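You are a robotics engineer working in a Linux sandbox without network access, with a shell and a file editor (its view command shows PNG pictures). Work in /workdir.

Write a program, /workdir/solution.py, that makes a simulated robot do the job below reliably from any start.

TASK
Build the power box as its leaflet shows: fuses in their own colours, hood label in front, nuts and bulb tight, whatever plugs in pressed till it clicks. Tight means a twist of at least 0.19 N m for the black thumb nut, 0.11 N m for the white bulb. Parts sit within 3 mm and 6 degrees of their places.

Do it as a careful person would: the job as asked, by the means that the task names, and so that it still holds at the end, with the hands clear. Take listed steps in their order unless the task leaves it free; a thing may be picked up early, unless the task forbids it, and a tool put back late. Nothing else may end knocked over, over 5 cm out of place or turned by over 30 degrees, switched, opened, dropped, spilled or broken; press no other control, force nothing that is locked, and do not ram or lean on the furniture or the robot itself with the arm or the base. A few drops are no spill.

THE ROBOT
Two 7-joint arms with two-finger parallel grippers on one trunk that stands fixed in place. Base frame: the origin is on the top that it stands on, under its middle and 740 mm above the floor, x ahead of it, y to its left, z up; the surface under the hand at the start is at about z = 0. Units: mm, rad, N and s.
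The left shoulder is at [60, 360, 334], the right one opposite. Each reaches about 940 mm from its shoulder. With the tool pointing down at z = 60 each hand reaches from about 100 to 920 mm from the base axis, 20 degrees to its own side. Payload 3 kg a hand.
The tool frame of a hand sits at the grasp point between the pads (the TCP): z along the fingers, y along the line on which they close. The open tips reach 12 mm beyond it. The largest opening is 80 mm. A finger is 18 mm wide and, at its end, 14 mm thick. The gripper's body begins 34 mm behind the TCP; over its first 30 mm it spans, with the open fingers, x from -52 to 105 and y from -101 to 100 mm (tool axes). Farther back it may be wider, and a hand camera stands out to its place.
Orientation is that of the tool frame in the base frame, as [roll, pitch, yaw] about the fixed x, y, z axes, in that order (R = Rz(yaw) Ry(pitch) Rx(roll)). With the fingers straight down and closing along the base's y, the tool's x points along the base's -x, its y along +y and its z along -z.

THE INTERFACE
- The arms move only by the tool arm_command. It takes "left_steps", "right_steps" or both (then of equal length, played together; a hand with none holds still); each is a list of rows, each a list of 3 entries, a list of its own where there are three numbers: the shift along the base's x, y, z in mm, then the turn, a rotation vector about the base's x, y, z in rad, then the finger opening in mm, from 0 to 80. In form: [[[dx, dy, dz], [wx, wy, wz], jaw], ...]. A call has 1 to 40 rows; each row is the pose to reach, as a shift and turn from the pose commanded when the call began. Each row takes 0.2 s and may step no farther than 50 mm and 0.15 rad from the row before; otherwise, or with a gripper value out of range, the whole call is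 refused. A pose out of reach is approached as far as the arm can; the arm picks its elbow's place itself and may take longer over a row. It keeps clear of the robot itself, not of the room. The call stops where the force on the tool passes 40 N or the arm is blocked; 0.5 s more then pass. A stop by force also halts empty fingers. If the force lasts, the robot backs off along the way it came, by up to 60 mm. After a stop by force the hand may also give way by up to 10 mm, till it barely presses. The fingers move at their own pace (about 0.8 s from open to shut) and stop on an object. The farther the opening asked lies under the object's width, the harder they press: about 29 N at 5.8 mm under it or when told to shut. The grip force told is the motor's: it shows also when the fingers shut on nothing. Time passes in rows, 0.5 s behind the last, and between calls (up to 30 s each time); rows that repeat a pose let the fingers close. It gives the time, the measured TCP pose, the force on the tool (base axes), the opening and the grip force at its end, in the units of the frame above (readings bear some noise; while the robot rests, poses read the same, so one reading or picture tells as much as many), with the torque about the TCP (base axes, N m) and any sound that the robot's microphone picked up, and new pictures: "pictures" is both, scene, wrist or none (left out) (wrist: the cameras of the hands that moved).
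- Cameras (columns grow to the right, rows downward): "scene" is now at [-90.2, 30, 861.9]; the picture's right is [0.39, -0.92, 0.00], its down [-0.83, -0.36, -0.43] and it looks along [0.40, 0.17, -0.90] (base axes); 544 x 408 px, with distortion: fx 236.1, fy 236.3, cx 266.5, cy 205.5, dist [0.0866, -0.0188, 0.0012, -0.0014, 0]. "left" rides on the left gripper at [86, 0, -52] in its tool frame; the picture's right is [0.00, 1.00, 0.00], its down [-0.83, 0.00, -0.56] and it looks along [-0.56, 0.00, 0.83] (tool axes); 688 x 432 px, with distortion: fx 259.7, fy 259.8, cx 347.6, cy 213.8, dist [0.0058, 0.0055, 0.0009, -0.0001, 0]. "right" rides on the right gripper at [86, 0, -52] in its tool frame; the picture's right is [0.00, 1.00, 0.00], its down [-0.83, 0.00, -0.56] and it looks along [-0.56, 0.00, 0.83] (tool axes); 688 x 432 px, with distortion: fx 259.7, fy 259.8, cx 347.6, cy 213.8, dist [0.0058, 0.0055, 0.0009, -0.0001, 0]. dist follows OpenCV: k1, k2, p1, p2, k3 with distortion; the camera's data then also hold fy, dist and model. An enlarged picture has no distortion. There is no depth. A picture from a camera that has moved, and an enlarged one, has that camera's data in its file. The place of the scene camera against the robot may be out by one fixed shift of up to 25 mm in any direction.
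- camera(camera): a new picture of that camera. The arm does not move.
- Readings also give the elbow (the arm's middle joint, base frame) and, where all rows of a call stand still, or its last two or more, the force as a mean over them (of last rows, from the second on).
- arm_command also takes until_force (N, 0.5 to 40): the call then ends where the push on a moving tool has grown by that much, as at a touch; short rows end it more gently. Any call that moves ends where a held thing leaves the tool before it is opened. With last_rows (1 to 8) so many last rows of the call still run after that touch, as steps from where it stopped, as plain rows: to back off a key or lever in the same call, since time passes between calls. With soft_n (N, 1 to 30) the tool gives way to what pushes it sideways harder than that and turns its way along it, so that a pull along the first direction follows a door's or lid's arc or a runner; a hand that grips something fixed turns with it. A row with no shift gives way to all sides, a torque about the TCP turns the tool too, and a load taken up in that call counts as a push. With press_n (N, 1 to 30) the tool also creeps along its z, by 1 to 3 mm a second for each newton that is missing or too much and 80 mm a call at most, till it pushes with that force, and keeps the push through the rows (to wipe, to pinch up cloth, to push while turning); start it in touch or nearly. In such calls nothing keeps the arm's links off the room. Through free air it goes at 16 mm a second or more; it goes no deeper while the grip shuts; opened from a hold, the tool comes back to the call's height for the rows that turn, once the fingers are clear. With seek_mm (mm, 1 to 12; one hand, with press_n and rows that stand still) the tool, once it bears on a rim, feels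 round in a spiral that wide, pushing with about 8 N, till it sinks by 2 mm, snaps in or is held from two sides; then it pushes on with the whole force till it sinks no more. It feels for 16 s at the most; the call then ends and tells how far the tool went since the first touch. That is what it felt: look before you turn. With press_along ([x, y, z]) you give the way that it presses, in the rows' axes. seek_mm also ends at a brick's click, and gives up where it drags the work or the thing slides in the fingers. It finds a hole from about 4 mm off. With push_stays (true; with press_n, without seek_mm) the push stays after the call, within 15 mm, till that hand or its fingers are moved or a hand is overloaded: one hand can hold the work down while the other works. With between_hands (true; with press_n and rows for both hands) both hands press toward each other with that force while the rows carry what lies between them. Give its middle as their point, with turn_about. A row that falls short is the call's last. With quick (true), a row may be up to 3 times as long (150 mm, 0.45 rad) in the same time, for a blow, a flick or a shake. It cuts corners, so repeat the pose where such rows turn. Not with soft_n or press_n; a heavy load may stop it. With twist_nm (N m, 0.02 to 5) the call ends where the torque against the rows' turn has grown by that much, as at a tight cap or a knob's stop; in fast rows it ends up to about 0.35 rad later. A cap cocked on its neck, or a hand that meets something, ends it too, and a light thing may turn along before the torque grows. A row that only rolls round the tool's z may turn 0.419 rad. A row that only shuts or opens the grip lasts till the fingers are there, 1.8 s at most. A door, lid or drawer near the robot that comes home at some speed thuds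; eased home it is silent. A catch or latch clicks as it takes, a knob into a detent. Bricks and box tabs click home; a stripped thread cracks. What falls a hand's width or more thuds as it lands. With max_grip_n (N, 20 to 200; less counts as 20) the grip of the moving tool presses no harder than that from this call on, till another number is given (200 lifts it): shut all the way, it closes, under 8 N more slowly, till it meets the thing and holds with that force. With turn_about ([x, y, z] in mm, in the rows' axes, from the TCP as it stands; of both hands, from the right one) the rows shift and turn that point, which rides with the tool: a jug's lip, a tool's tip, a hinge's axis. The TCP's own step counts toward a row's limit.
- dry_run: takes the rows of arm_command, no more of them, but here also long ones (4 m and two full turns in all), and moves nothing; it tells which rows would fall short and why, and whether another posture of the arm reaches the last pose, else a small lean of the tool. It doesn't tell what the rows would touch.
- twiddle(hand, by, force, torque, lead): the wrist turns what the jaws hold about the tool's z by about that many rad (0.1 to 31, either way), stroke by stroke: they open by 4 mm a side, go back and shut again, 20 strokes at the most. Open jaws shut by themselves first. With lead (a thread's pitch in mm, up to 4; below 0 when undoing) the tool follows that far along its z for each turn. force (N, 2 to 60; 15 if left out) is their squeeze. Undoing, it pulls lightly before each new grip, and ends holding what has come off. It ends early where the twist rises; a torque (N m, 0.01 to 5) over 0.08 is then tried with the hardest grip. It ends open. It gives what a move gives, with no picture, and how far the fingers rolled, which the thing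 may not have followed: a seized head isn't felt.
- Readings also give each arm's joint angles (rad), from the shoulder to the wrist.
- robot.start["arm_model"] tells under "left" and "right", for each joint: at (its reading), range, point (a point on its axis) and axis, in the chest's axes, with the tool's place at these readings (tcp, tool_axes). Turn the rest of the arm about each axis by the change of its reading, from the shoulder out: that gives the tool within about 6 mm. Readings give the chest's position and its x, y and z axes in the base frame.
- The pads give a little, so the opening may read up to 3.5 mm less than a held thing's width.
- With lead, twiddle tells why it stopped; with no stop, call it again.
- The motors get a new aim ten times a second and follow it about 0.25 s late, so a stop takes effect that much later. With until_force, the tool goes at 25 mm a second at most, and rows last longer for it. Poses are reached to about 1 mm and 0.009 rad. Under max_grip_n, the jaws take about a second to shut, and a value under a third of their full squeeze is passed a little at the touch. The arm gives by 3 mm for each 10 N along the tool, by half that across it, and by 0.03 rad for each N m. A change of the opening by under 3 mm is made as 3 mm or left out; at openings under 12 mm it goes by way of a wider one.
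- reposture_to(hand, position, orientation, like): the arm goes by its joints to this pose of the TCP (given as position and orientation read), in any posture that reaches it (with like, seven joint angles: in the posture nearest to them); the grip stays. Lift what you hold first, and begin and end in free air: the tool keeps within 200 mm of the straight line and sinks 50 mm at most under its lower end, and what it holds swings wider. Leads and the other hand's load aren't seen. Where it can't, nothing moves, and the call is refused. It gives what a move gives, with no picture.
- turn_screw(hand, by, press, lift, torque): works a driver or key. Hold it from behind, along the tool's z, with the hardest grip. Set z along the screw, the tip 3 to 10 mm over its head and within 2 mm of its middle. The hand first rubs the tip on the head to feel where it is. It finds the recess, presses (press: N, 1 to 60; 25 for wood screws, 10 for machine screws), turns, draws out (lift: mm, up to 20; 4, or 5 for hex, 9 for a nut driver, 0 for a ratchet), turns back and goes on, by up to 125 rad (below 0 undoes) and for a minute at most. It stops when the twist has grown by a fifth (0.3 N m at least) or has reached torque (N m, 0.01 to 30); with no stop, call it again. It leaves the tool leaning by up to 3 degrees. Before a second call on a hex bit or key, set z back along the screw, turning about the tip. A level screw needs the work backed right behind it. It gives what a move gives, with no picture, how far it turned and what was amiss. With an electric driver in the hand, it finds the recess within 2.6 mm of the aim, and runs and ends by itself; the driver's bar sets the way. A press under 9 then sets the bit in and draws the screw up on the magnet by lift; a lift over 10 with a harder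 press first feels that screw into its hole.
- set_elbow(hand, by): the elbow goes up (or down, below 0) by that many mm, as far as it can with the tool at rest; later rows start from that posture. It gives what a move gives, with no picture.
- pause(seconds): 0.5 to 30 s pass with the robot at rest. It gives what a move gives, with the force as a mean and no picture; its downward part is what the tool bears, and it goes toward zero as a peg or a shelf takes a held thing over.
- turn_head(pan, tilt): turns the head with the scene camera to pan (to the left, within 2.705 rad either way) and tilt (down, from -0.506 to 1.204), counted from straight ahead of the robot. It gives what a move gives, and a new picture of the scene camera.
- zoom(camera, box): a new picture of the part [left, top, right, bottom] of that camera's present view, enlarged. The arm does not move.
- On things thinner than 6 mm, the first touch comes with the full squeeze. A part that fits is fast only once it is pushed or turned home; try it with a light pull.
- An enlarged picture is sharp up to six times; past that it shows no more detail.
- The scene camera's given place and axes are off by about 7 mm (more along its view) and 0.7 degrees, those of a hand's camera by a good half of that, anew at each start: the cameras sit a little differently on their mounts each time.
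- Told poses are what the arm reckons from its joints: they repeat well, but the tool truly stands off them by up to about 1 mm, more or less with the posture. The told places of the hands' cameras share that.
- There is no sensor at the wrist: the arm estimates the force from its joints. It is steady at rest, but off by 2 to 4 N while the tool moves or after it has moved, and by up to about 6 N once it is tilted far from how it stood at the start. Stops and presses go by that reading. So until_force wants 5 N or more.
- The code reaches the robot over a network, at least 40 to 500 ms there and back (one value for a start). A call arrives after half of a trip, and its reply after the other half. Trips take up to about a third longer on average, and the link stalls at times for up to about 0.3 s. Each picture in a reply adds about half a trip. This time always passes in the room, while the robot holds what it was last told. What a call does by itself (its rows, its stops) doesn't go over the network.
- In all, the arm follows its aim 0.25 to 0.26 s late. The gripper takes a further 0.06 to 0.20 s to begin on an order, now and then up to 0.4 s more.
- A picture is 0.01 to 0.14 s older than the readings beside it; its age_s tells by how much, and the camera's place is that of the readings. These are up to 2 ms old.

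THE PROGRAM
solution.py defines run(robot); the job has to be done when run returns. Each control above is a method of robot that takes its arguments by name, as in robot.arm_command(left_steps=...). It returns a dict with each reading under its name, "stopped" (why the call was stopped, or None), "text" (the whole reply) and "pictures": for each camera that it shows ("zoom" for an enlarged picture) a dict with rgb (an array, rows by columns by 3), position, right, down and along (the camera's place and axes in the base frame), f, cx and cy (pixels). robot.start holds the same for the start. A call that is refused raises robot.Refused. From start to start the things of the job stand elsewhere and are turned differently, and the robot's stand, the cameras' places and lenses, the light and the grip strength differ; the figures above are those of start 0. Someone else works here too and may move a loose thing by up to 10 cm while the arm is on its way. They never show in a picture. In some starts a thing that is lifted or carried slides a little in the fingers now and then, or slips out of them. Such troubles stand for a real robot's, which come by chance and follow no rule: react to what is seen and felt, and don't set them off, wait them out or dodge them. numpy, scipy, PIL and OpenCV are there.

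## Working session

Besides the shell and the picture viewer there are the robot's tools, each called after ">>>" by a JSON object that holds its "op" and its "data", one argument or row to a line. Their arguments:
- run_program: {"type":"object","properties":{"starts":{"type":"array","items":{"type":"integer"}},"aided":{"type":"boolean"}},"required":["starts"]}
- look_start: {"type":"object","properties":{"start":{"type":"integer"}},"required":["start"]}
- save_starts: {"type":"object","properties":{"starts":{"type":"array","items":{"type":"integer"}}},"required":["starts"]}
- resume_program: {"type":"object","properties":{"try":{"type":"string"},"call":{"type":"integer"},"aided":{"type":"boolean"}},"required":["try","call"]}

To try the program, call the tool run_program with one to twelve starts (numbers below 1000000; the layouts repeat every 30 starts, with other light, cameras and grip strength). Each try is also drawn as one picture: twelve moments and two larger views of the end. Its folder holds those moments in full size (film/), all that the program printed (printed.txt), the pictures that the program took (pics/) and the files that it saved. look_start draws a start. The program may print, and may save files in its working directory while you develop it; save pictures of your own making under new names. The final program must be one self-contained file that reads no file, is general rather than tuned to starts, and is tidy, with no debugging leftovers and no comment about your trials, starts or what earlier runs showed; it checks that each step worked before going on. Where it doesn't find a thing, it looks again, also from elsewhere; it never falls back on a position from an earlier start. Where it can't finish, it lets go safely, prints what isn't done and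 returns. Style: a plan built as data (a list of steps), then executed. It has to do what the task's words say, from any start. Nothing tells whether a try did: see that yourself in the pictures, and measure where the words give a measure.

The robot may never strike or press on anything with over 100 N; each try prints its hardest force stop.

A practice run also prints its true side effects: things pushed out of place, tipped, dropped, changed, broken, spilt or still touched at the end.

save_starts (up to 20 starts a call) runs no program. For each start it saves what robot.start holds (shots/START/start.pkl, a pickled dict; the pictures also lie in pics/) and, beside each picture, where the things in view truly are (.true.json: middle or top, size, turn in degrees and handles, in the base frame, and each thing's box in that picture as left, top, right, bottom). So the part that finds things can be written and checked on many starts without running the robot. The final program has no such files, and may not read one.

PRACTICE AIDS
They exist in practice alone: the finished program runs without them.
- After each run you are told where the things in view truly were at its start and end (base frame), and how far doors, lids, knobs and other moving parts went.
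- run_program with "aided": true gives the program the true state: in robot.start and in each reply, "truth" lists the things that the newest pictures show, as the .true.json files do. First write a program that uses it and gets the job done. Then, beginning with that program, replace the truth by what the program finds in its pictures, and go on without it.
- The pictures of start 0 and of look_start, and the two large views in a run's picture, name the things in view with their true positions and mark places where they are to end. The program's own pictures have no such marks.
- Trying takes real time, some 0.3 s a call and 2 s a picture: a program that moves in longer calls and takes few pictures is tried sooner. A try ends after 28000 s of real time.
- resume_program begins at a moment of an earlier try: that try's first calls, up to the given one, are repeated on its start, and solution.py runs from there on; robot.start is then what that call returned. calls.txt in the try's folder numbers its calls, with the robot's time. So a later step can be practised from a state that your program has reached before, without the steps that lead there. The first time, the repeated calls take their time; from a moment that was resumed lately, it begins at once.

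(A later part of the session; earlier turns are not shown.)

```bash
cd /workdir; cat src/90_job.py
```

```text
# ---------------------------------------------------------------------------
# Handling parts
# ---------------------------------------------------------------------------

TIPS = 11.3
DETOUR = 2.5
REST_AREAS = [(430, 0), (400, 200), (400, -200), (280, 0), (480, 400), (480, -400)]


class Handler(Lookout):
    """A lookout that takes things up, puts them down and pushes on them."""

    def reach_for(self, thing, way):
        """Brings the open fingers around a thing, steering by the camera."""
        arm, kind, hold = way.arm, thing.kind, thing.frame.inv @ way.tool
        self.go(way, HOVER)
        views = [] if thing.carrier else [self.examine(arm, thing)]
        if views and not self.room(arm, thing).fits_hand(*stacked([thing.frame @ hold]), way.jaw, 1, 0)[0]:
            raise arm.failure(way.tool, f"there is too little room at the {kind.name}")
        for height, shift in ((HOVER, 2), (22, 1))[len(views):]:
            arm.move(Frame([*(thing.frame @ hold).p[:2], arm.tool.p[2]], (thing.frame @ hold).R))
            arm.move((thing.frame @ hold).raised(height))
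            views.append(arm.look(thing.corners))
            cov = doubt((shift, shift, min(shift, thing.height_doubt)), (0.5, 0.5, 1), pivot=thing.middle - thing.frame.p)
            if kind.subtle:
                self.tell_from_twin(thing, views[-1])
            if not self.refit(thing, views, cov):
                thing.lose(thing.frame)
                raise arm.failure(way.tool, f"the {kind.name} doesn't show as it should")
        arm.settle((thing.frame @ hold).raised(22))
        if arm.feel(thing.frame @ hold, 10, 8) and not arm.is_at(thing.frame @ hold, 2):
            raise arm.failure(way.tool, f"the fingers met something at the {kind.name}")
        arm.settle(thing.frame @ hold)

    def take(self, thing, way):
        arm = way.arm
        self.reach_for(thing, way)
        arm.set_jaw(0)
        if abs(arm.opening + JAW_ROOM - way.jaw) > 4.5:
            arm.set_jaw(way.jaw)
            thing.lose(thing.frame)
            raise arm.failure(way.tool, f"the fingers didn't get hold of the {thing.kind.name}")
        across = arm.tool.R[:, 1]
        thing.put(thing.frame.shifted(across * (across @ (arm.tool.p - thing.middle))), arm)
        arm.load = thing
        arm.move(arm.tool.raised(HOVER))
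        self.check_hold(arm, 0.5)

    def check_hold(self, arm, shift=0.12):
        """Sees how the load sits in the fingers, in which it may have slid."""
        thing, R, pivot = arm.load, arm.tool.R, arm.tool.p - arm.load.frame.p
        spreads = (shift, 2 * shift), ((0.8, 0.4, 0.8), (1, 2, 1)), ((3, 0.6, 4), (2, 9, 2))
        return self.refit(thing, [arm.look(thing.corners)], *(doubt(*spread, R, pivot) for spread in spreads))

    def release(self, arm, carrier=None):
        """Opens the fingers and lifts them clear."""
        thing, arm.load = arm.load, None
        thing.put(thing.frame, carrier)
        arm.set_jaw(arm.opening + JAW_ROOM + 0.5)
        arm.move(arm.tool.raised(HOVER - 10))

    def way_to_leave(self, arm, frame, rise=HOVER):
        """The easiest way to bring the load to a pose as it is held now."""
        holds = Holds(arm.load.kind, [(arm.load.local.inv, arm.opening + JAW_ROOM, 0)])
        return easiest(Stop(holds, frame, {arm: self.room(arm)}, rise).all_ways())

    def rests(self, thing):
        """Poses in which a thing could be put down on free parts of the table, each with a price."""
        kind, relief, spots = thing.kind, self.relief(thing), self.spots(70 + thing.kind.radius / 2, 25)
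        upright, lying = [np.eye(3)], list(kind.lying[:1])
        for stances, level, price in ((upright[kind.shaky:] + lying, 0, 0), (upright, 3, 20), ([thing.frame.R], 7, 30)):
            turns = [about(Z, yaw) @ R for R in stances for yaw in range(0, 360, 30) if R[2, 2] != 1 or yaw < 360 / kind.symmetry]
            for middle, R in itertools.product(REST_AREAS, turns):
                skins = kind.resting(0, 0, R)(kind.skin[::3]) + np.c_[spots, np.zeros(len(spots))][:, None]
                free = np.array([~relief.heights(skins, margin).any(1) for margin in (16, 40, 62, 110)])
                merit = np.where(free[0], free.sum(0) - np.linalg.norm(spots - middle, axis=1) / 70, -np.inf)
                if np.isfinite(merit.max()):
                    yield kind.resting(*spots[merit.argmax()], R, level), price

    def set_down(self, way):
        """Puts the load on the table, where the way ends."""
        arm, thing = way.arm, way.arm.load
        rest = way.tool @ thing.local
        self.go(way, HOVER)
        sure = self.check_hold(arm)
        goal = rest @ thing.local.inv if sure and thing.kind.alike(way.tool @ thing.local, rest, 5, 5) else way.tool
        arm.feel(goal.raised(-3 - thing.kind.lowest(rest)), 3)
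        self.release(arm)
        thing.put(thing.kind.resting(*thing.middle[:2], rest.R))
        if not self.refit(thing, [arm.look(thing.corners, 20)], doubt((3, 3, 0.7), (1, 1, 3))):
            thing.lose(thing.frame)

    def put_aside(self, arm, goal=None):
        """Puts the load on the table, if possible so that it can be carried on to the goal's stops from there."""
        thing, rooms, best = arm.load, self.rooms(arm.load), (np.inf, None)
        for count, (rest, price) in enumerate(self.rests(thing)):
            way = price < best[0] and self.way_to_leave(arm, rest)
            if way and way.cost + price < best[0]:
                onward = best_transfer(stops(thing.kind, rest, rooms), goal, best[0] - way.cost).cost if goal and not price else 0
                best = min(best, (way.cost + price + min(onward, 15), way), key=lambda option: option[0])
            if best[0] < 4 + count / 3:
                break
        if best[1] is None:
            raise Setback(f"there is no place to put the {thing.kind.name} down")
        self.set_down(best[1])

    def detour(self, thing, start, goal, bound):
        """The first half of the cheapest way to the goal by a place on the table, at the cost of the whole."""
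        rooms, best = self.rooms(thing), Transfer()
        for count, rest in enumerate(rest for rest, price in self.rests(thing) if not price):
            between, limit = stops(thing.kind, rest, rooms), min(bound, best.cost) - DETOUR
            first = best_transfer(start, between, limit)
            if first.take:
                cost = first.cost + min(best_transfer(between, goal, limit - first.cost).cost, 40) + DETOUR
                best = min(best, Transfer(cost, first.take, first.leave), key=lambda transfer: transfer.cost)
            if min(bound, best.cost) < 8 + count / 2:
                break
        return best

    def touch(self, thing):
        """Brings the shut fingers down on top of a thing; returns their arm."""
        def top():
            return np.r_[thing.middle[:2], thing.corners[:, 2].max()]

        leans = [(about(Z, yaw) @ about(Y, 180 + pitch), pitch) for pitch in (0, 20, -20, 40, -40) for yaw in range(0, 360, 15)]
        tools = [Frame(top() - R @ (7 * np.sign(R[2, 0]) * -bool(pitch), 0, TIPS), R) for R, pitch in leans]
        prices = [abs(pitch) / 10 for _, pitch in leans]
        way = easiest([way for arm in self.arms for way in self.ways(arm, tools, prices, 0, thing, HOVER)])
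        if way is None:
            thing.lose(thing.frame)
            raise Setback(f"the {thing.kind.name} is out of reach")
        arm, planned = way.arm, top()
        self.go(way, HOVER)
        if not thing.carrier:
            self.examine(arm, thing)
        self.refit(thing, [arm.look(thing.corners)], doubt(1.5, 1))
        goal = way.tool.shifted(top() - planned)
        arm.move(goal.raised(12))
        arm.feel(goal.raised(-6), 3)
        return arm

    def free(self, thing):
        """Slides a thing that the fingers can't get around to where there is more room."""
        def crowding(shift):
            stop = Stop(thing.kind.holds[1], thing.frame.shifted(shift), rooms)
            return min(stop.family_costs(arm).min() for arm in rooms)

        arm, rooms = self.touch(thing), self.rooms(thing)
        room, skin, shares = rooms[arm], thing.frame(thing.kind.skin), np.linspace(0.15, 1, 7)[:, None]
        shifts = [length * about(Z, bearing)[:, 0] for length in (30, 55) for bearing in range(0, 360, 30)]
        shifts = [shift for shift in shifts if room.over(skin + (shares * shift)[:, None], 1.5, -3).all()
                  and np.isfinite(room.crowding(arm.tool.p + shares * shift, np.tile(arm.tool.R, (7, 1, 1)), 0)).all()]
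        if shifts:
            shift = min(shifts, key=crowding)
            arm.press(6, rows=2)
            arm.press(6, shift[:2], rows=14)
            thing.put(thing.frame.shifted(shift))
        arm.move(arm.tool.raised(HOVER))
        self.examine(arm, thing)


# ---------------------------------------------------------------------------
# The job
# ---------------------------------------------------------------------------

@dataclass(frozen=True)
class Step:
    """One part goes into its seat in the host's frame; `mouth` mm above the seat it meets the rim.

    It may have to click home, or be screwed down a thread of some `pitch` with the pads `squeeze` mm under its width.
    One that `covers` its host hides it from the camera on the way."""
    name: str
    part: Kind
    host: Kind
    seat: Frame
    mouth: float
    clicks: bool = False
    pitch: float = 0
    squeeze: float = 0
    covers: bool = False

    @property
    def rise(self):
        """How far above its seat the part is clear of the host."""
        return max(HOVER, self.host.shape.corners[:, 2].max() + 15 - self.seat.p[2])


PLAN = [
    *(Step(f"cell {k + 1} into its well", CELL, CHASSIS, flat(x, y, 14), 18) for k, (x, y) in enumerate(WELLS)),
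    Step("red fuse into the red holder", RED_FUSE, CHASSIS, flat(78, -42, 18), 12, clicks=True),
    Step("blue fuse into the blue holder", BLUE_FUSE, CHASSIS, flat(78, 42, 18), 12, clicks=True),
    Step("relay into its socket", RELAY, CHASSIS, flat(78, 0, 18), 12, clicks=True),
    Step("charger board into its slot", BOARD, CHASSIS, flat(119.1, 0, 14), 16, clicks=True),
    Step("contact plate over the studs", PLATE, CHASSIS, flat(-40, 0, 82), 18.5),
    *(Step(f"thumb nut {k + 1} onto its stud", NUT, CHASSIS, flat(x, 0, 88), 12.5, pitch=1, squeeze=10)
      for k, x in enumerate(STUDS)),
    Step("hood on, label in front", HOOD, CHASSIS, flat(0, 0, 14), 8, clicks=True, covers=True),
    Step("plug into MAIN", PLUG, HOOD, flat(92, 0, 107), 14.5, clicks=True),
    Step("bulb into LAMP", BULB, HOOD, flat(-92, 0, 108), 16.5, pitch=3, squeeze=4.5)]

PUSHES = (16, 24, 30, 30)
TIGHT = 0.22  # N m: more than either thread needs, as the wrist's reading is noisy
MOVES_PER_STEP = 30


class Builder(Handler):
    """Carries out steps, each move chosen from how things stand."""

    def __init__(self, robot):
        super().__init__(robot)
        self.built, self.clicked = [], []

    def seat(self, step):
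        return self.first(step.host).frame @ step.seat

    def goal(self, step, thing):
        return stops(step.part, self.seat(step), self.rooms(thing), step.rise)

    def sits(self, step, thing, proud=0):
        """Whether a thing is in the step's seat, or at most `proud` mm straight above it."""
        seat = self.seat(step)
        return step.part.alike(seat.raised(np.clip((thing.frame.p - seat.p)[2], 0, proud)), thing.frame, 2.8, 6)

    def carry_out(self, step):
        """Works at a step until it is done; tells whether it is."""
        for _ in range(MOVES_PER_STEP):
            try:
                if self.advance(step):
                    return True
            except Setback as setback:
                print(f"{step.name}: {setback}")
        return False

    def advance(self, step):
        """Makes the next move toward a step; tells whether that has finished it."""
        host = self.first(step.host)
        spare = [thing for thing in self.things if thing.kind is step.part and thing not in self.built]
        for thing in (host, *spare):
            if thing.lost:
                self.find_again(step, thing)
        thing = next((thing for thing in spare if thing.carrier), None)
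        if thing is None:
            self.fetch(step, spare)
        elif thing.carrier is host:
            self.finish(step, thing)
        else:
            self.deliver(step, thing)
        return thing in self.built

    def find_again(self, step, thing):
        """Looks for a lost thing; a part that was lost over its seat may have dropped into it."""
        seat, is_part = self.seat(step), thing.kind is step.part
        arm = is_part and np.linalg.norm((thing.middle - seat.p)[:2]) < 40 and self.overlook(seat.p[:2], seat.p[2] + 230, [])
        if arm:
            thing.put(seat.raised(step.mouth / 4))
            with suppress(Setback):
                self.examine(arm, thing)
        if thing.lost:
            self.relocate(thing)
        if is_part and self.sits(step, thing, step.mouth - 2):
            thing.put(thing.frame, self.first(step.host))

    def fetch(self, step, spare):
        """Takes up the handiest spare part; one that can't go straight to its seat is put down where it can."""
        options, bound = [], np.inf
        for thing in sorted(spare, key=lambda thing: np.linalg.norm(thing.middle - self.seat(step).p)):
            ends = stops(step.part, thing.frame, self.rooms(thing)), self.goal(step, thing)
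            options.append((best_transfer(*ends, bound), thing, ends))
            bound = min(bound, options[-1][0].cost)
            if bound < 3:
                break
        direct, thing, ends = min(options, key=lambda option: option[0].cost)
        around = self.detour(thing, *ends, direct.cost) if direct.cost > 10 else Transfer()
        if around.cost < min(direct.cost, 60):
            arm, rest = around.take.arm, around.leave.tool @ around.take.tool.inv @ thing.frame
            self.take(thing, around.take)
            way = self.way_to_leave(arm, rest)
            self.set_down(way) if way else self.put_aside(arm, ends[1])
        elif direct.cost < 30:
            if step.covers:
                self.go(direct.leave, HOVER)
                self.check_host(direct.leave.arm, self.first(step.host))
            self.take(thing, direct.take)
        else:
            self.free(thing)

    def check_host(self, arm, host):
        spreads = ((2, 2, 1), (0.3, 0.3, 0.7)), ((12, 12, 1.5), (0.3, 0.3, 5))
        if not self.refit(host, [arm.look(host.corners)], *(doubt(*spread) for spread in spreads)):
            host.lose(host.frame)
            raise Setback(f"the {host.kind.name} isn't where it was")

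    def deliver(self, step, thing):
        """Brings the part in the hand into its seat, and presses it home unless it is to be screwed."""
        arm, host = thing.carrier, self.first(step.host)
        way = self.way_to_leave(arm, self.seat(step), step.rise)
        if way is None or way.cost > 25:
            return self.put_aside(arm, self.goal(step, thing))
        seat = host.frame.inv @ way.tool @ thing.local
        self.go(way, step.rise)
        if not self.check_hold(arm):
            self.put_aside(arm, self.goal(step, thing))
            raise Setback(f"the {step.part.name} had shifted in the fingers")
        if not step.covers:
            self.check_host(arm, host)
        tool = host.frame @ seat @ thing.local.inv
        if not (tool.is_near(way.tool, 15, 6) and self.room(arm).fits_hand(*stacked([tool]), way.jaw, 1, 0)[0]):
            raise Setback("the way in isn't as planned")
        arm.clicked = False
        if not self.enter(step, arm, host, seat):
            arm.failures.append(way.tool)
            self.put_aside(arm, self.goal(step, thing))
            if step.part.subtle and not thing.lost:
                thing.put(step.part.twin_of(thing.frame))
            raise Setback(f"the {step.part.name} didn't go in")
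        if not step.pitch:
            self.push_home(step, arm, thing, host.frame @ seat @ thing.local.inv)
        self.release(arm, host)
        self.inspect(step, arm, thing)

    def enter(self, step, arm, host, seat):
        """Lowers the load past the rim of its seat, feeling for the way in if need be; tells whether it is in."""
        def above(height):
            return (host.frame @ seat).raised(height) @ arm.load.local.inv

        def is_under(height):
            return arm.tool.p[2] < above(height).p[2]

        arm.move(above(step.rise))
        for seek in (0, 3, 5):
            if arm.feel(above(step.mouth + 3), 10, 8) and not is_under(step.mouth + 5):
                break
            if not step.covers:
                place = host.frame @ seat
                self.refit(host, [arm.look(place(step.part.shape.corners))],
                           doubt((1, 1, 0.5), (0.2, 0.2, 0.3), pivot=place.p - host.frame.p))
            arm.settle(above(step.mouth + 2.5))
            arm.feel(above(-2))
            if seek and not is_under(step.mouth - 2):
                arm.press(10, seek_mm=seek)
            if is_under(step.mouth - 2):
                return True
            arm.move(arm.tool.raised(5))
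            self.check_hold(arm)
        return False

    def push_home(self, step, arm, thing, over):
        """Pushes down, harder and harder until the click if there is one, keeping the tool over a pose."""
        for force in PUSHES if step.clicks else (8,):
            if not arm.clicked and (step.clicks or arm.tool.p[2] > over.p[2] + 2.5):
                arm.press(force, np.clip(over.p - arm.tool.p, -1, 1)[:2])
        if arm.clicked:
            self.clicked.append(thing)

    def inspect(self, step, arm, thing):
        """Looks whether a part that the fingers have just left is in its seat, or at least on the way in."""
        host = self.first(step.host)
        if thing in self.clicked:
            return thing.put(step.part.nearest(self.seat(step), thing.frame), host)
        self.refit(host, [arm.look(host.corners)], doubt((1.5, 1.5, 0.5), (0.2, 0.2, 0.6)))
        if not self.refit(thing, [arm.look(thing.corners)], doubt(0.7, 0.7), doubt(2.5, 3)):
            thing.lose(thing.frame)
        elif not self.sits(step, thing, step.mouth - 2):
            thing.put(thing.frame)

    def finish(self, step, thing):
        """Screws a part down or pushes it home where that is still to do, and makes sure that it sits."""
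        tight = step.pitch and self.screw(step, thing)
        if tight and not thing.lost:
            thing.put(self.seat(step).raised((thing.frame.p - self.seat(step).p)[2]), self.first(step.host))
        if not step.pitch and thing not in self.clicked and (step.clicks or not self.sits(step, thing)):
            arm = self.touch(thing)
            arm.clicked = False
            self.push_home(step, arm, thing, arm.tool.raised(-step.mouth))
            arm.move(arm.tool.raised(HOVER))
            self.inspect(step, arm, thing)
        if thing.lost or not self.sits(step, thing):
            thing.local, thing.carrier = thing.frame, None
            raise Setback(f"the {step.part.name} doesn't sit as it should")
        if step.pitch and not tight:
            raise Setback(f"the {step.part.name} didn't get tight")
        thing.put(step.part.nearest(self.seat(step), thing.frame), thing.carrier)
        self.built.append(thing)

    def screw(self, step, thing):
        """Turns a part down its thread from straight above, stroke by stroke; tells whether it got tight."""
        seat, rooms = self.seat(step), self.rooms(thing)
        ways = Stop(step.part.holds[0], Frame((*thing.middle[:2], seat.p[2] + 3), seat.R), rooms).all_ways()
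        cost, stroke, way = min((sweep(way, rooms[way.arm]) for way in ways), key=lambda option: option[0], default=(np.inf, 0, None))
        if not np.isfinite(cost):
            raise Setback(f"there is no room to turn the {step.part.name}")
        self.reach_for(thing, way)
        arm, grip, start, idle, tight = way.arm, way.jaw - JAW_ROOM - step.squeeze, way.arm.tool, [], False
        for _ in range(int(2 * np.pi * ((thing.frame.p - seat.p)[2] / step.pitch + 4) / stroke)):
            idle.append(arm.twist)
            resisted = arm.roll(stroke, grip, twist_nm=TIGHT + 0.03) or arm.twist - np.mean(idle) > TIGHT - 0.05
            arm.roll_back(start, way.jaw)
            if resisted:
                twists = sorted((arm.roll(0.1, grip), arm.twist)[1] for _ in range(6))
                arm.roll_back(start, way.jaw)
                tight = np.mean(twists[3:]) - np.mean([*idle, arm.twist]) > TIGHT
            if tight:
                break
        arm.move(arm.tool.raised(HOVER))
        if tight:
            thing.put(thing.frame.raised((seat.p - thing.frame.p)[2]), thing.carrier)
        self.inspect(step, arm, thing)
        return tight

    def let_go(self):
        """Leaves both hands empty and clear of everything."""
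        for arm, _ in itertools.product(self.arms, range(3)):
            try:
                if arm.load:
                    self.put_aside(arm)
            except Setback as setback:
                print(f"letting go: {setback}")
        for arm in self.arms:
            if not arm.parked and not arm.load:
                arm.glide(arm.tool.raised(HOVER))


def sweep(way, room):
    """The cost and the angle of the best clockwise stroke from a way's pose, and that way."""
    chain, angles = way.arm.chain, np.radians(np.arange(15, 166, 15))
    q = way.q + np.outer(angles, np.eye(7)[6]) * (chain.forward(way.q[None])[3][0, 6] @ way.tool.R[:, 2])
    costs = room.crowding(*stacked([way.tool @ Frame(R=turn(angle * Z)) for angle in angles]), way.jaw)
    costs = np.maximum.accumulate(np.where(chain.margin(q) > 0.08, costs + chain.strain(q)[0], np.inf)) + 8 / angles
    return way.effort + costs[2:].min(), angles[2:][costs[2:].argmin()], way


def run(robot):
    builder, todo = Builder(robot), list(PLAN)
    try:
        builder.survey()
        while todo and builder.carry_out(todo[0]):
            print(f"done: {todo.pop(0).name}")
    finally:
        builder.let_go()
        for step in todo:
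            print(f"NOT DONE: {step.name}")
```

```bash
cd /workdir; cat src/60_room.py src/70_arm.py
```

```text
# ---------------------------------------------------------------------------
# Keeping clear
# ---------------------------------------------------------------------------

def finger_skin(opening):
    return np.vstack([f(FINGER_SKIN) for f in finger_frames(opening)])


class Relief:
    """Things as maps of their heights."""

    CORNER, SIZE = np.array([-400, -1000]), (2000, 1400)

    def __init__(self, items):
        self.maps, self.outlines = {}, []
        for kind, frame in items:
            for solid in (s for s in kind.solids if not s.mark):
                rings = frame(solid.rings)
                for layer in zip(rings[:-1], rings[1:]):
                    points = np.vstack(layer)
                    hull = cv2.convexHull(np.round((points[:, :2] - self.CORNER) * 16).astype(np.int32))
                    self.outlines.append((10 * points[:, 2].max(), hull))
        self.outlines.sort(key=lambda outline: outline[0])

    def heights(self, points, margin):
        """The greatest height within `margin` of each point's place."""
        if margin not in self.maps:
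            self.maps[margin] = grid = np.zeros(self.SIZE, np.uint16)
            for top, hull in self.outlines:
                cv2.fillConvexPoly(grid, hull, top, shift=4)
                cv2.polylines(grid, [hull], True, top, max(1, int(2 * margin - 1)), shift=4)
        cells = np.clip(points[..., :2] - self.CORNER + 0.5, 0, np.array(self.SIZE[::-1]) - 1).astype(int)
        return self.maps[margin][cells[..., 1], cells[..., 0]] / 10


@dataclass
class Room:
    """Obstacles: the things' relief, and the robot's tall bodies as rods (end, end, radius)."""
    relief: Relief
    rods: list

    def over(self, points, beside, above):
        return (points[..., 2] - self.relief.heights(points, beside) > above).all(-1)

    def berth(self, points, radii=0):
        """For each set of balls, how far it stays from the rods."""
        gap = np.full(len(points), np.inf)
        for a, b, radius in self.rods:
            offsets, span = points - a, np.subtract(b, a)
            along = offsets @ span
            share = np.clip(along / (span @ span), 0, 1)
            squares = np.einsum("nij,nij->ni", offsets, offsets) + share * (share * (span @ span) - 2 * along)
            gap = np.minimum(gap, (np.sqrt(np.abs(squares)) - radii).min(1) - radius)
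        return gap

    def hand_berth(self, places, axes):
        return self.berth(placed(HAND_BALLS[:, :3], places, axes), HAND_BALLS[:, 3])

    def arm_berth(self, chain, q):
        """How far the links stay from the rods; minus infinity where they come near a thing."""
        balls = chain.balls(q)
        return np.where(self.over(balls, 62, 62), self.berth(balls[:, 3:], LINK_RADII[3:]), -np.inf)

    def fits_hand(self, places, axes, opening, margin, drop=1.5):
        """Whether the fingers keep `margin` aside and `drop` above everything, and the palm somewhat more."""
        free = self.over(placed(finger_skin(opening), places, axes), margin, drop)
        free[free] = self.over(placed(PALM_SKIN, places[free], axes[free]), margin + 2, max(drop, margin + 2))
        return free

    def crowding(self, places, axes, opening):
        """A cost for each pose of the hand: nothing with ample room, infinite where it would touch."""
        cost, tight = np.full(len(places), np.inf), tightness(self.hand_berth(places, axes))
        left = np.flatnonzero(np.isfinite(tight))
        for margin, price in ((1.5, 3.0), (4, 1.0), (9, 0.3), (16, 0.0)):
            left = left[self.fits_hand(places[left], axes[left], opening, margin)]
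            cost[left] = price
        return cost + tight


def tightness(berth):
    """The cost of coming this near the robot's own body; near the limit the robot has the last word."""
    return np.interp(berth, (-14, 0, 10, 30), (10, 4, 1, 0), left=np.inf)


def postures(chain, room, places, axes, rise=0.0):
    """The least awkward clear posture for each tool pose, from which the tool can also rise, and its cost."""
    best, cost = np.zeros((len(places), 7)), np.full(len(places), np.inf)
    for swings in ((0,), (1, -1), (1.9, -1.9)):
        todo = np.flatnonzero((cost > 0.8) & (np.linalg.norm(places - chain.shoulder, axis=1) < 960))
        if len(todo) == 0:
            break
        index = np.tile(todo, len(swings))
        q = np.vstack([chain.seeds(places[todo], axes[todo], swing) for swing in swings])
        q, good = chain.solve(places[index], axes[index], q, 45)
        berth = room.arm_berth(chain, q)
        good &= chain.margin(q) > 0.08
        if rise and good.any():
            raised = places[index[good]] + rise * Z, axes[index[good]]
            above, reached = chain.solve(*raised, q[good], 12, relax=False)
            berth[good] = np.minimum.reduce([berth[good], room.arm_berth(chain, above), room.hand_berth(*raised) + 6])
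            good[good] = reached & (chain.margin(above) > 0.05)
        for i, posture, strain in zip(index[good], q[good], (chain.strain(q)[0] + tightness(berth))[good]):
            if strain < cost[i]:
                best[i], cost[i] = posture, strain
    return best, cost


def swings_clear(chain, room, start, end, opening, load):
    """Whether the arm, with the points of its load, can go straight by its joints between two postures."""
    q = start + np.linspace(0, 1, 5 + int(np.abs(end - start).max() / 0.035))[:, None] * (end - start)
    places, axes, _, _ = chain.forward(q)
    cargo = placed(load, places, axes)
    berth = np.minimum.reduce([room.arm_berth(chain, q), room.hand_berth(places, axes), room.berth(cargo) + 10])
    gone = np.abs(q - start).max(1), np.abs(q - end).max(1)
    if (berth < np.minimum.reduce([np.full(len(q), 20), berth[0] - 2 + 30 * gone[0], berth[-1] - 2 + 30 * gone[1]])).any():
        return False
    return berth.min() > -20 and all(
        room.fits_hand(places[some], axes[some], opening, margin, margin).all() and room.over(cargo[some], margin, margin).all()
        for some, margin in ((slice(None), 4), (np.minimum(*gone) > 0.12, 16)))


def mild_swings(chain, start, end):
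    """Postures that cut a swing into parts in which the tool strays little from a straight line."""
    places = chain.forward(start + np.linspace(0, 1, 15)[:, None] * (end - start))[0]
    line = places[0] + np.linspace(0, 1, 15)[:, None] * (places[-1] - places[0])
    if np.linalg.norm(places - line, axis=1).max() < 140 and places[:, 2].min() > line[:, 2].min() - 30:
        return [end]
    return mild_swings(chain, start, (start + end) / 2) + mild_swings(chain, (start + end) / 2, end)


def find_route(chain, room, start, end, opening, load):
    """How far to rise straight up, and the postures to swing through to a place straight above the end's."""
    ends = np.array([start, end])
    places, axes, _, _ = chain.forward(ends)
    lifted, lowest_berth = [], None
    for level in np.r_[0, np.arange(places[:, 2].min() + 30, 480, 35)]:
        rises = np.maximum(0, level - places[:, 2])
        q, reached = chain.solve(places + rises[:, None] * Z, axes, ends, 15, relax=False)
        berth = np.minimum(room.arm_berth(chain, q), room.hand_berth(places + rises[:, None] * Z, axes))
        if level and not (reached & (berth > np.minimum(lowest_berth - 2, 12))).all():
            break
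        lowest_berth = lowest_berth if level else berth
        lifted.append((rises[0], *q))
        if swings_clear(chain, room, *q, opening, load):
            return rises[0], mild_swings(chain, *q)
    draws = np.random.default_rng(0).normal(size=(150, 7)) * np.linspace(0.1, 0.8, 150)[:, None]
    for k, draw in enumerate(draws):
        rise, a, b = lifted[-1 - k % min(3, len(lifted))]
        via = np.clip((a + b) / 2 + draw, chain.low + 0.1, chain.high - 0.1)
        if swings_clear(chain, room, a, via, opening, load) and swings_clear(chain, room, via, b, opening, load):
            return rise, mild_swings(chain, a, via) + mild_swings(chain, via, b)
    return None


# ---------------------------------------------------------------------------
# Choosing grasps
# ---------------------------------------------------------------------------

JAW_ROOM = 6
HOVER = 50


def possible_holds(kind, slanted):
    """Yields (tool frame within the part's, opening, price) for the holds from above, and those at a slant if asked."""
    for rank, grip in enumerate(kind.grips):
        stations = [(0, 0, grip.height, 0, 0.0)] + [
            (pitch, roll, height, depth, 3 + abs(pitch) / 60 + abs(roll) / 40 + 0.3 * k + depth / 5)
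            for pitch in np.arange(-172.5, 181, 7.5) for roll in grip.rolls
            for k, height in enumerate(grip.slanted) for depth in grip.depths if slanted]
        for (pitch, roll, height, depth, price), flip in itertools.product(stations, (0, 180)[:1 + kind.symmetry % 2]):
            R = about(Z, grip.across + 90 + flip) @ about(Y, 180 + pitch) @ about(Z, roll)
            hold = Frame(height * Z - depth * R[:, 2], R)
            if PALM.gaps(hold.inv(kind.skin)).min() > 3 and kind.shape.gaps(hold(finger_skin(grip.width + 3))).min() > 1:
                yield hold, grip.width + JAW_ROOM, price + 1.2 * rank


class Holds:
    """Holds on a kind of part, each with all those that differ from it only by the part's symmetry.

    Within such a family, one hold may end a transfer that another one began."""

    def __init__(self, kind, holds):
        frames, jaws, prices = zip(*holds)
        self.kind, self.price = kind, np.array(prices)
        self.places, self.axes = stacked([spin @ hold for hold in frames for spin in kind.spins])
        self.family = np.arange(len(self.places)) // kind.symmetry
        self.jaw = np.array(jaws)[self.family]


@dataclass
class Way:
    """A pose of one arm's tool, with the posture for it and the opening of the jaws."""
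    cost: float
    arm: "Arm"
    tool: Frame
    q: np.ndarray
    jaw: float

    @property
    def effort(self):
        """Its cost with that of getting there."""
        return self.cost + 0.05 * np.abs(self.q - self.arm.q).max() + 0.3 * self.arm.parked


def easiest(ways):
    return min(ways, key=lambda way: way.effort, default=None)


def ways_to(arm, room, places, axes, jaws, costs, rise):
    """A way for each of the tool poses that the arm can take and rise from, by the pose's index."""
    index = np.flatnonzero(np.isfinite(costs))
    ways = {}
    for i, q, strain in zip(index, *postures(arm.chain, room, places[index], axes[index], rise)):
        if np.isfinite(strain):
            tool = Frame(places[i], axes[i])
            ways[i] = Way(costs[i] + strain + arm.reluctance(tool), arm, tool, q, np.broadcast_to(jaws, len(costs))[i])
    return ways


class Stop:
    """A part at one pose, and the holds that each arm can take on it there."""

    def __init__(self, holds, frame, rooms, rise=HOVER):
        kind, frame = holds.kind, holds.kind.plain(frame)
        self.holds, self.rooms, self.rise = holds, rooms, rise
        self.places, self.axes = frame(holds.places), frame.R @ holds.axes
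        usable = (np.abs(self.axes[:, 2, 1]) < (0.17 if kind.symmetry == ROUND else 0.6)) & (self.axes[:, 2, 2] < -0.2)
        self.costs, self.solved = {}, {arm: {} for arm in rooms}
        for arm, room in rooms.items():
            self.costs[arm] = cost = np.full(len(usable), np.inf)
            near = usable & (np.linalg.norm(self.places - arm.chain.shoulder, axis=1) < 960)
            for jaw in np.unique(holds.jaw[near]):
                some = near & (holds.jaw == jaw)
                cost[some] = room.crowding(self.places[some], self.axes[some], jaw)
            eyes = self.places[near] + self.axes[near] @ arm.camera.p + 25 * Z
            cost[near] += ~room.over(np.linspace(frame(kind.middle), eyes, 12, axis=1)[:, 2:], 1.5, 0)
            cost += 1 + self.axes[:, 2, 2]

    def family_costs(self, arm):
        return self.costs[arm].reshape(len(self.holds.price), -1).min(1)

    def ways(self, arm, families):
        """For each of these families the ways in which the arm can take one of its holds."""
        solved, new = self.solved[arm], [f for f in families if f not in self.solved[arm]]
        costs = np.where(np.isin(self.holds.family, new), self.costs[arm], np.inf)
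        solved.update({f: [] for f in new})
        for i, way in ways_to(arm, self.rooms[arm], self.places, self.axes, self.holds.jaw, costs, self.rise).items():
            solved[self.holds.family[i]].append(way)
        return [solved[f] for f in families]

    def all_ways(self):
        return [way for arm in self.rooms for ways in self.ways(arm, range(len(self.holds.price))) for way in ways]


def stops(kind, frame, rooms, rise=HOVER):
    """The stops at a pose by level, made when first needed: 0 with the holds from above, 1 with all holds."""
    return cache(lambda level: Stop(kind.holds[level], frame, rooms, rise))


@dataclass
class Transfer:
    cost: float = np.inf
    take: Way = None
    leave: Way = None


def best_transfer(starts, ends, bound=np.inf):
    """The cheapest transfer between the stops at two poses, if it costs less than the bound."""
    best = Transfer()
    for level in (0, 1):
        if level and min(best.cost, bound) < 4:
            break
        start, end = starts(level), ends(level)
        for arm in start.rooms:
            floor = start.holds.price + start.family_costs(arm) + end.family_costs(arm)
            order = np.argsort(floor)[:np.isfinite(floor).sum()]
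            for families in np.split(order, range(24, len(order), 24)):
                if len(families) == 0 or floor[families[0]] > min(best.cost, bound) - 0.5:
                    break
                for f, takes, leaves in zip(families, start.ways(arm, families), end.ways(arm, families)):
                    for take, leave in itertools.product(takes, leaves):
                        cost = start.holds.price[f] + take.effort + leave.cost + 0.1 * np.abs(take.q - leave.q).max()
                        if cost < min(best.cost, bound):
                            best = Transfer(cost, take, leave)
    return best


# ---------------------------------------------------------------------------
# The arms
# ---------------------------------------------------------------------------

class Setback(Exception):
    """A step didn't go as planned; it may be tried again after a fresh look."""


class Balk(Setback):
    """The robot refused a move."""


def listed(values):
    return [float(v) for v in values]


class Arm:
    """One arm with its gripper and camera. `readings` is shared by both arms and kept up to date."""

    def __init__(self, robot, readings, side):
        self.robot, self.readings, self.side = robot, readings, side
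        chest = Frame(readings["chest position"], np.array(readings["chest axes"]).T)
        self.chain = Chain(readings["arm_model"][side], chest)
        self.lens = View(readings["pictures"][side])
        self.mount, self.correction = self.tool.inv @ self.lens.told, Frame()
        self.jaw, self.parked, self.load, self.clicked, self.failures = 80.0, False, None, False, []

    @property
    def tool(self):
        angles = self.readings[f"{self.side}_orientation"]
        return Frame(self.readings[f"{self.side}_position"], Rotation.from_euler("xyz", angles).as_matrix())

    frame = tool

    @property
    def q(self):
        return np.array(self.readings[f"{self.side}_joint angles"])

    @property
    def opening(self):
        return self.readings[f"{self.side}_gripper_width"]

    @property
    def twist(self):
        """The torque against a clockwise turn, seen from above."""
        return self.readings[f"{self.side}_wrist_torque"][2]

    @property
    def camera(self):
        """The camera's frame within the tool's."""
        return self.mount @ self.correction

    def rods(self, q):
        """This arm in a posture, as rods for the other one to keep off."""
        (p,), (R,), (points,), (axes,) = self.chain.forward(q[None])
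        return [(points[0] - 81 * axes[1], points[0] + 81 * axes[1], 73), (points[0], points[2], 75),
                (points[3], points[4], 130), (p - 220 * R[:, 2], p - 60 * R[:, 2], 135)]

    def reluctance(self, tool):
        """A cost for a pose near one at which something has gone wrong."""
        steps = [other.step_to(tool) for other in self.failures]
        return sum(6 * np.exp(-4 * step[3:] @ step[3:]) for step in steps if np.linalg.norm(step[:2]) < 25)

    def failure(self, tool, why):
        self.failures.append(tool)
        return Setback(why)

    def order(self, control, **arguments):
        """Works a control; returns why it was stopped, if it was."""
        try:
            reply = getattr(self.robot, control)(**arguments)
        except self.robot.Refused as refusal:
            raise Balk(f"the robot refused a move ({refusal})") from None
        self.readings.update(reply)
        self.clicked |= "snap" in str(reply.get("heard"))
        stopped = reply["stopped"] or ""
        if self.load and (self.opening < 1.5 or "left the tool" in stopped):
            thing, self.load = self.load, None
            thing.lose(thing.kind.resting(*thing.middle[:2], thing.frame.R))
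            raise Setback(f"the {thing.kind.name} slipped out of the fingers")
        return stopped

    def rows(self, steps, **options):
        rows = [[listed(step[:3]), listed(step[3:]), float(self.jaw)] for step in steps]
        return self.order("arm_command", **{f"{self.side}_steps": rows}, **options)

    def glide(self, goal, stride=40, **options):
        """Moves in a straight line, by at most `stride` mm a row."""
        step = self.tool.step_to(goal)
        count = int(np.clip(np.ceil(max(np.linalg.norm(step[:3]) / stride, np.linalg.norm(step[3:]) / 0.12)), 1, 40))
        return self.rows([step * (k + 1) / count for k in range(count)], **options)

    def is_at(self, goal, mm):
        return self.tool.is_near(goal, mm, 3)

    def move(self, goal):
        """Glides through free air, and makes sure that it gets there."""
        for _ in range(2):
            if self.glide(goal):
                break
            if self.is_at(goal, 4):
                return
        raise self.failure(goal, "the arm didn't get where it was sent")

    def settle(self, goal):
        """Makes up for the little by which the arm misses a pose."""
        for _ in range(2):
            if not self.is_at(goal, 0.45):
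                self.glide(goal)

    def feel(self, goal, stride=5, force=6):
        """Glides until it touches something; a touch counts when it is felt twice at the same place."""
        for _ in range(5):
            start = self.tool.p
            if not self.glide(goal, stride, until_force=force):
                return False
            if np.linalg.norm(self.tool.p - start) < 1.5:
                break
        return True

    def press(self, force, aside=(0, 0), rows=5, **options):
        """Pushes straight down with a force, and shifts sideways by so many mm as it does."""
        steps = [np.r_[aside, np.zeros(4)] * (k + 1) / rows for k in range(rows)]
        return self.rows(steps, press_n=force, press_along=[0, 0, -1], **options)

    def roll(self, angle, jaw, **options):
        """Sets the jaws, then rolls the tool about its own axis; returns why it was stopped, if it was."""
        self.jaw, shares = jaw, np.linspace(0, 1, 2 + int(abs(angle) / 0.39))
        return self.rows([np.r_[0, 0, 0, share * angle * self.tool.R[:, 2]] for share in shares], **options)

    def roll_back(self, start, jaw):
        self.roll(self.tool.step_to(start)[3:] @ self.tool.R[:, 2], jaw)
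        if not self.is_at(start, 1.2):
            self.settle(start)

    def set_jaw(self, opening):
        self.jaw = np.clip(opening, 0, 80)
        self.rows([np.zeros(6)])

    def reposture(self, q):
        """Goes by the joints to a posture; tells whether the robot found a way."""
        goal = self.chain.pose(q)
        try:
            stopped = self.order("reposture_to", hand=self.side, position=listed(goal.p), like=listed(q),
                                 orientation=listed(Rotation.from_matrix(goal.R).as_euler("xyz")))
        except Balk:
            return False
        self.parked = False
        if stopped or not self.is_at(goal, 12):
            raise Setback("the arm didn't get where it was sent")
        return True

    def swing(self, q):
        """Goes to a posture, in stages where the robot finds no way there at once."""
        for _ in range(5):
            if self.reposture(q):
                return
            if self.tool.is_near(self.chain.pose(q), 50, 15) and np.abs(q - self.q).max() < 0.5:
                return self.move(self.chain.pose(q))
            if not any(self.reposture(self.q + share * (q - self.q)) for share in (0.5, 0.3, 0.7, 0.15)):
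                break
        raise Balk("the robot finds no way there")

    def zoom(self, low, high):
        """An enlarged picture that holds at least the pixels between the two corners."""
        size = self.lens.size
        half = size / 2 * np.clip(((high - low) / size).max(), 1 / 6, 1)
        middle = np.clip((low + high) / 2, half, size - half)
        box = [int(round(v)) for v in (*(middle - half), *(middle + half))]
        return self.robot.zoom(camera=self.side, box=box)["pictures"]["zoom"]

    def view(self, picture):
        view = View(picture, self.correction)
        view.screens = [(FINGER, self.tool @ frame) for frame in finger_frames(self.opening)]
        return view

    def look(self, points, border=12):
        """A view of these points, with so many mm around them."""
        self.lens.frame = self.tool @ self.camera
        pixels = np.clip(self.lens.project(points), 0, self.lens.size)
        pad = border * self.lens.focal[0] / max(self.lens.depth(points).mean(), 60)
        return self.view(self.zoom(pixels.min(0) - pad, pixels.max(0) + pad))

    def panorama(self, tiles):
        """The camera's whole view, put together from tiles x tiles enlarged pictures."""
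        size, picture = self.lens.size * tiles, None
        for corner in itertools.product(range(tiles), repeat=2):
            low = self.lens.size * corner / tiles
            tile = self.zoom(low - 3, low + self.lens.size / tiles + 3)
            focal = self.lens.focal[0] * tiles
            picture = picture or dict(tile, rgb=np.zeros((*size[::-1], 3), np.uint8), f=focal, fy=focal,
                                      cx=(size[0] - 1) / 2, cy=(size[1] - 1) / 2)
            scale = focal / tile["f"]
            warp = np.c_[scale * np.eye(2), (size - 1) / 2 - scale * np.array([tile["cx"], tile["cy"]])]
            cv2.warpAffine(tile["rgb"], warp, tuple(size), picture["rgb"], borderMode=cv2.BORDER_TRANSPARENT)
        return self.view(picture)

    def calibrate(self):
        """Finds where the camera truly sits on the gripper from pictures of the fingers."""
        pairs = []
        for opening in (80, 16):
            self.set_jaw(opening)
            lines = finger_lines(self.opening)
            for points in np.split(self.tool(lines.points), 2 if opening > 40 else 1):
                view = self.look(points, 10)
                view.frame, view.screens = self.tool.inv @ view.told, []
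                pairs.append((lines, view))
        fit = fit_edges(pairs, Frame(), doubt(4.5, 0.35))
        if fit.support > 0.6:
            self.correction = self.mount.inv @ fit.frame.inv @ self.mount
        return fit.support > 0.6

    def facing(self, eye, target, bearing):
        """The tool pose that aims the camera from `eye` at `target`, with the fingers toward the bearing."""
        along = unit(np.subtract(target, eye))
        right = unit(np.cross(about(Z, bearing)[:, 0], along))
        return Frame(eye, np.c_[right, np.cross(along, right), along]) @ self.camera.inv
```

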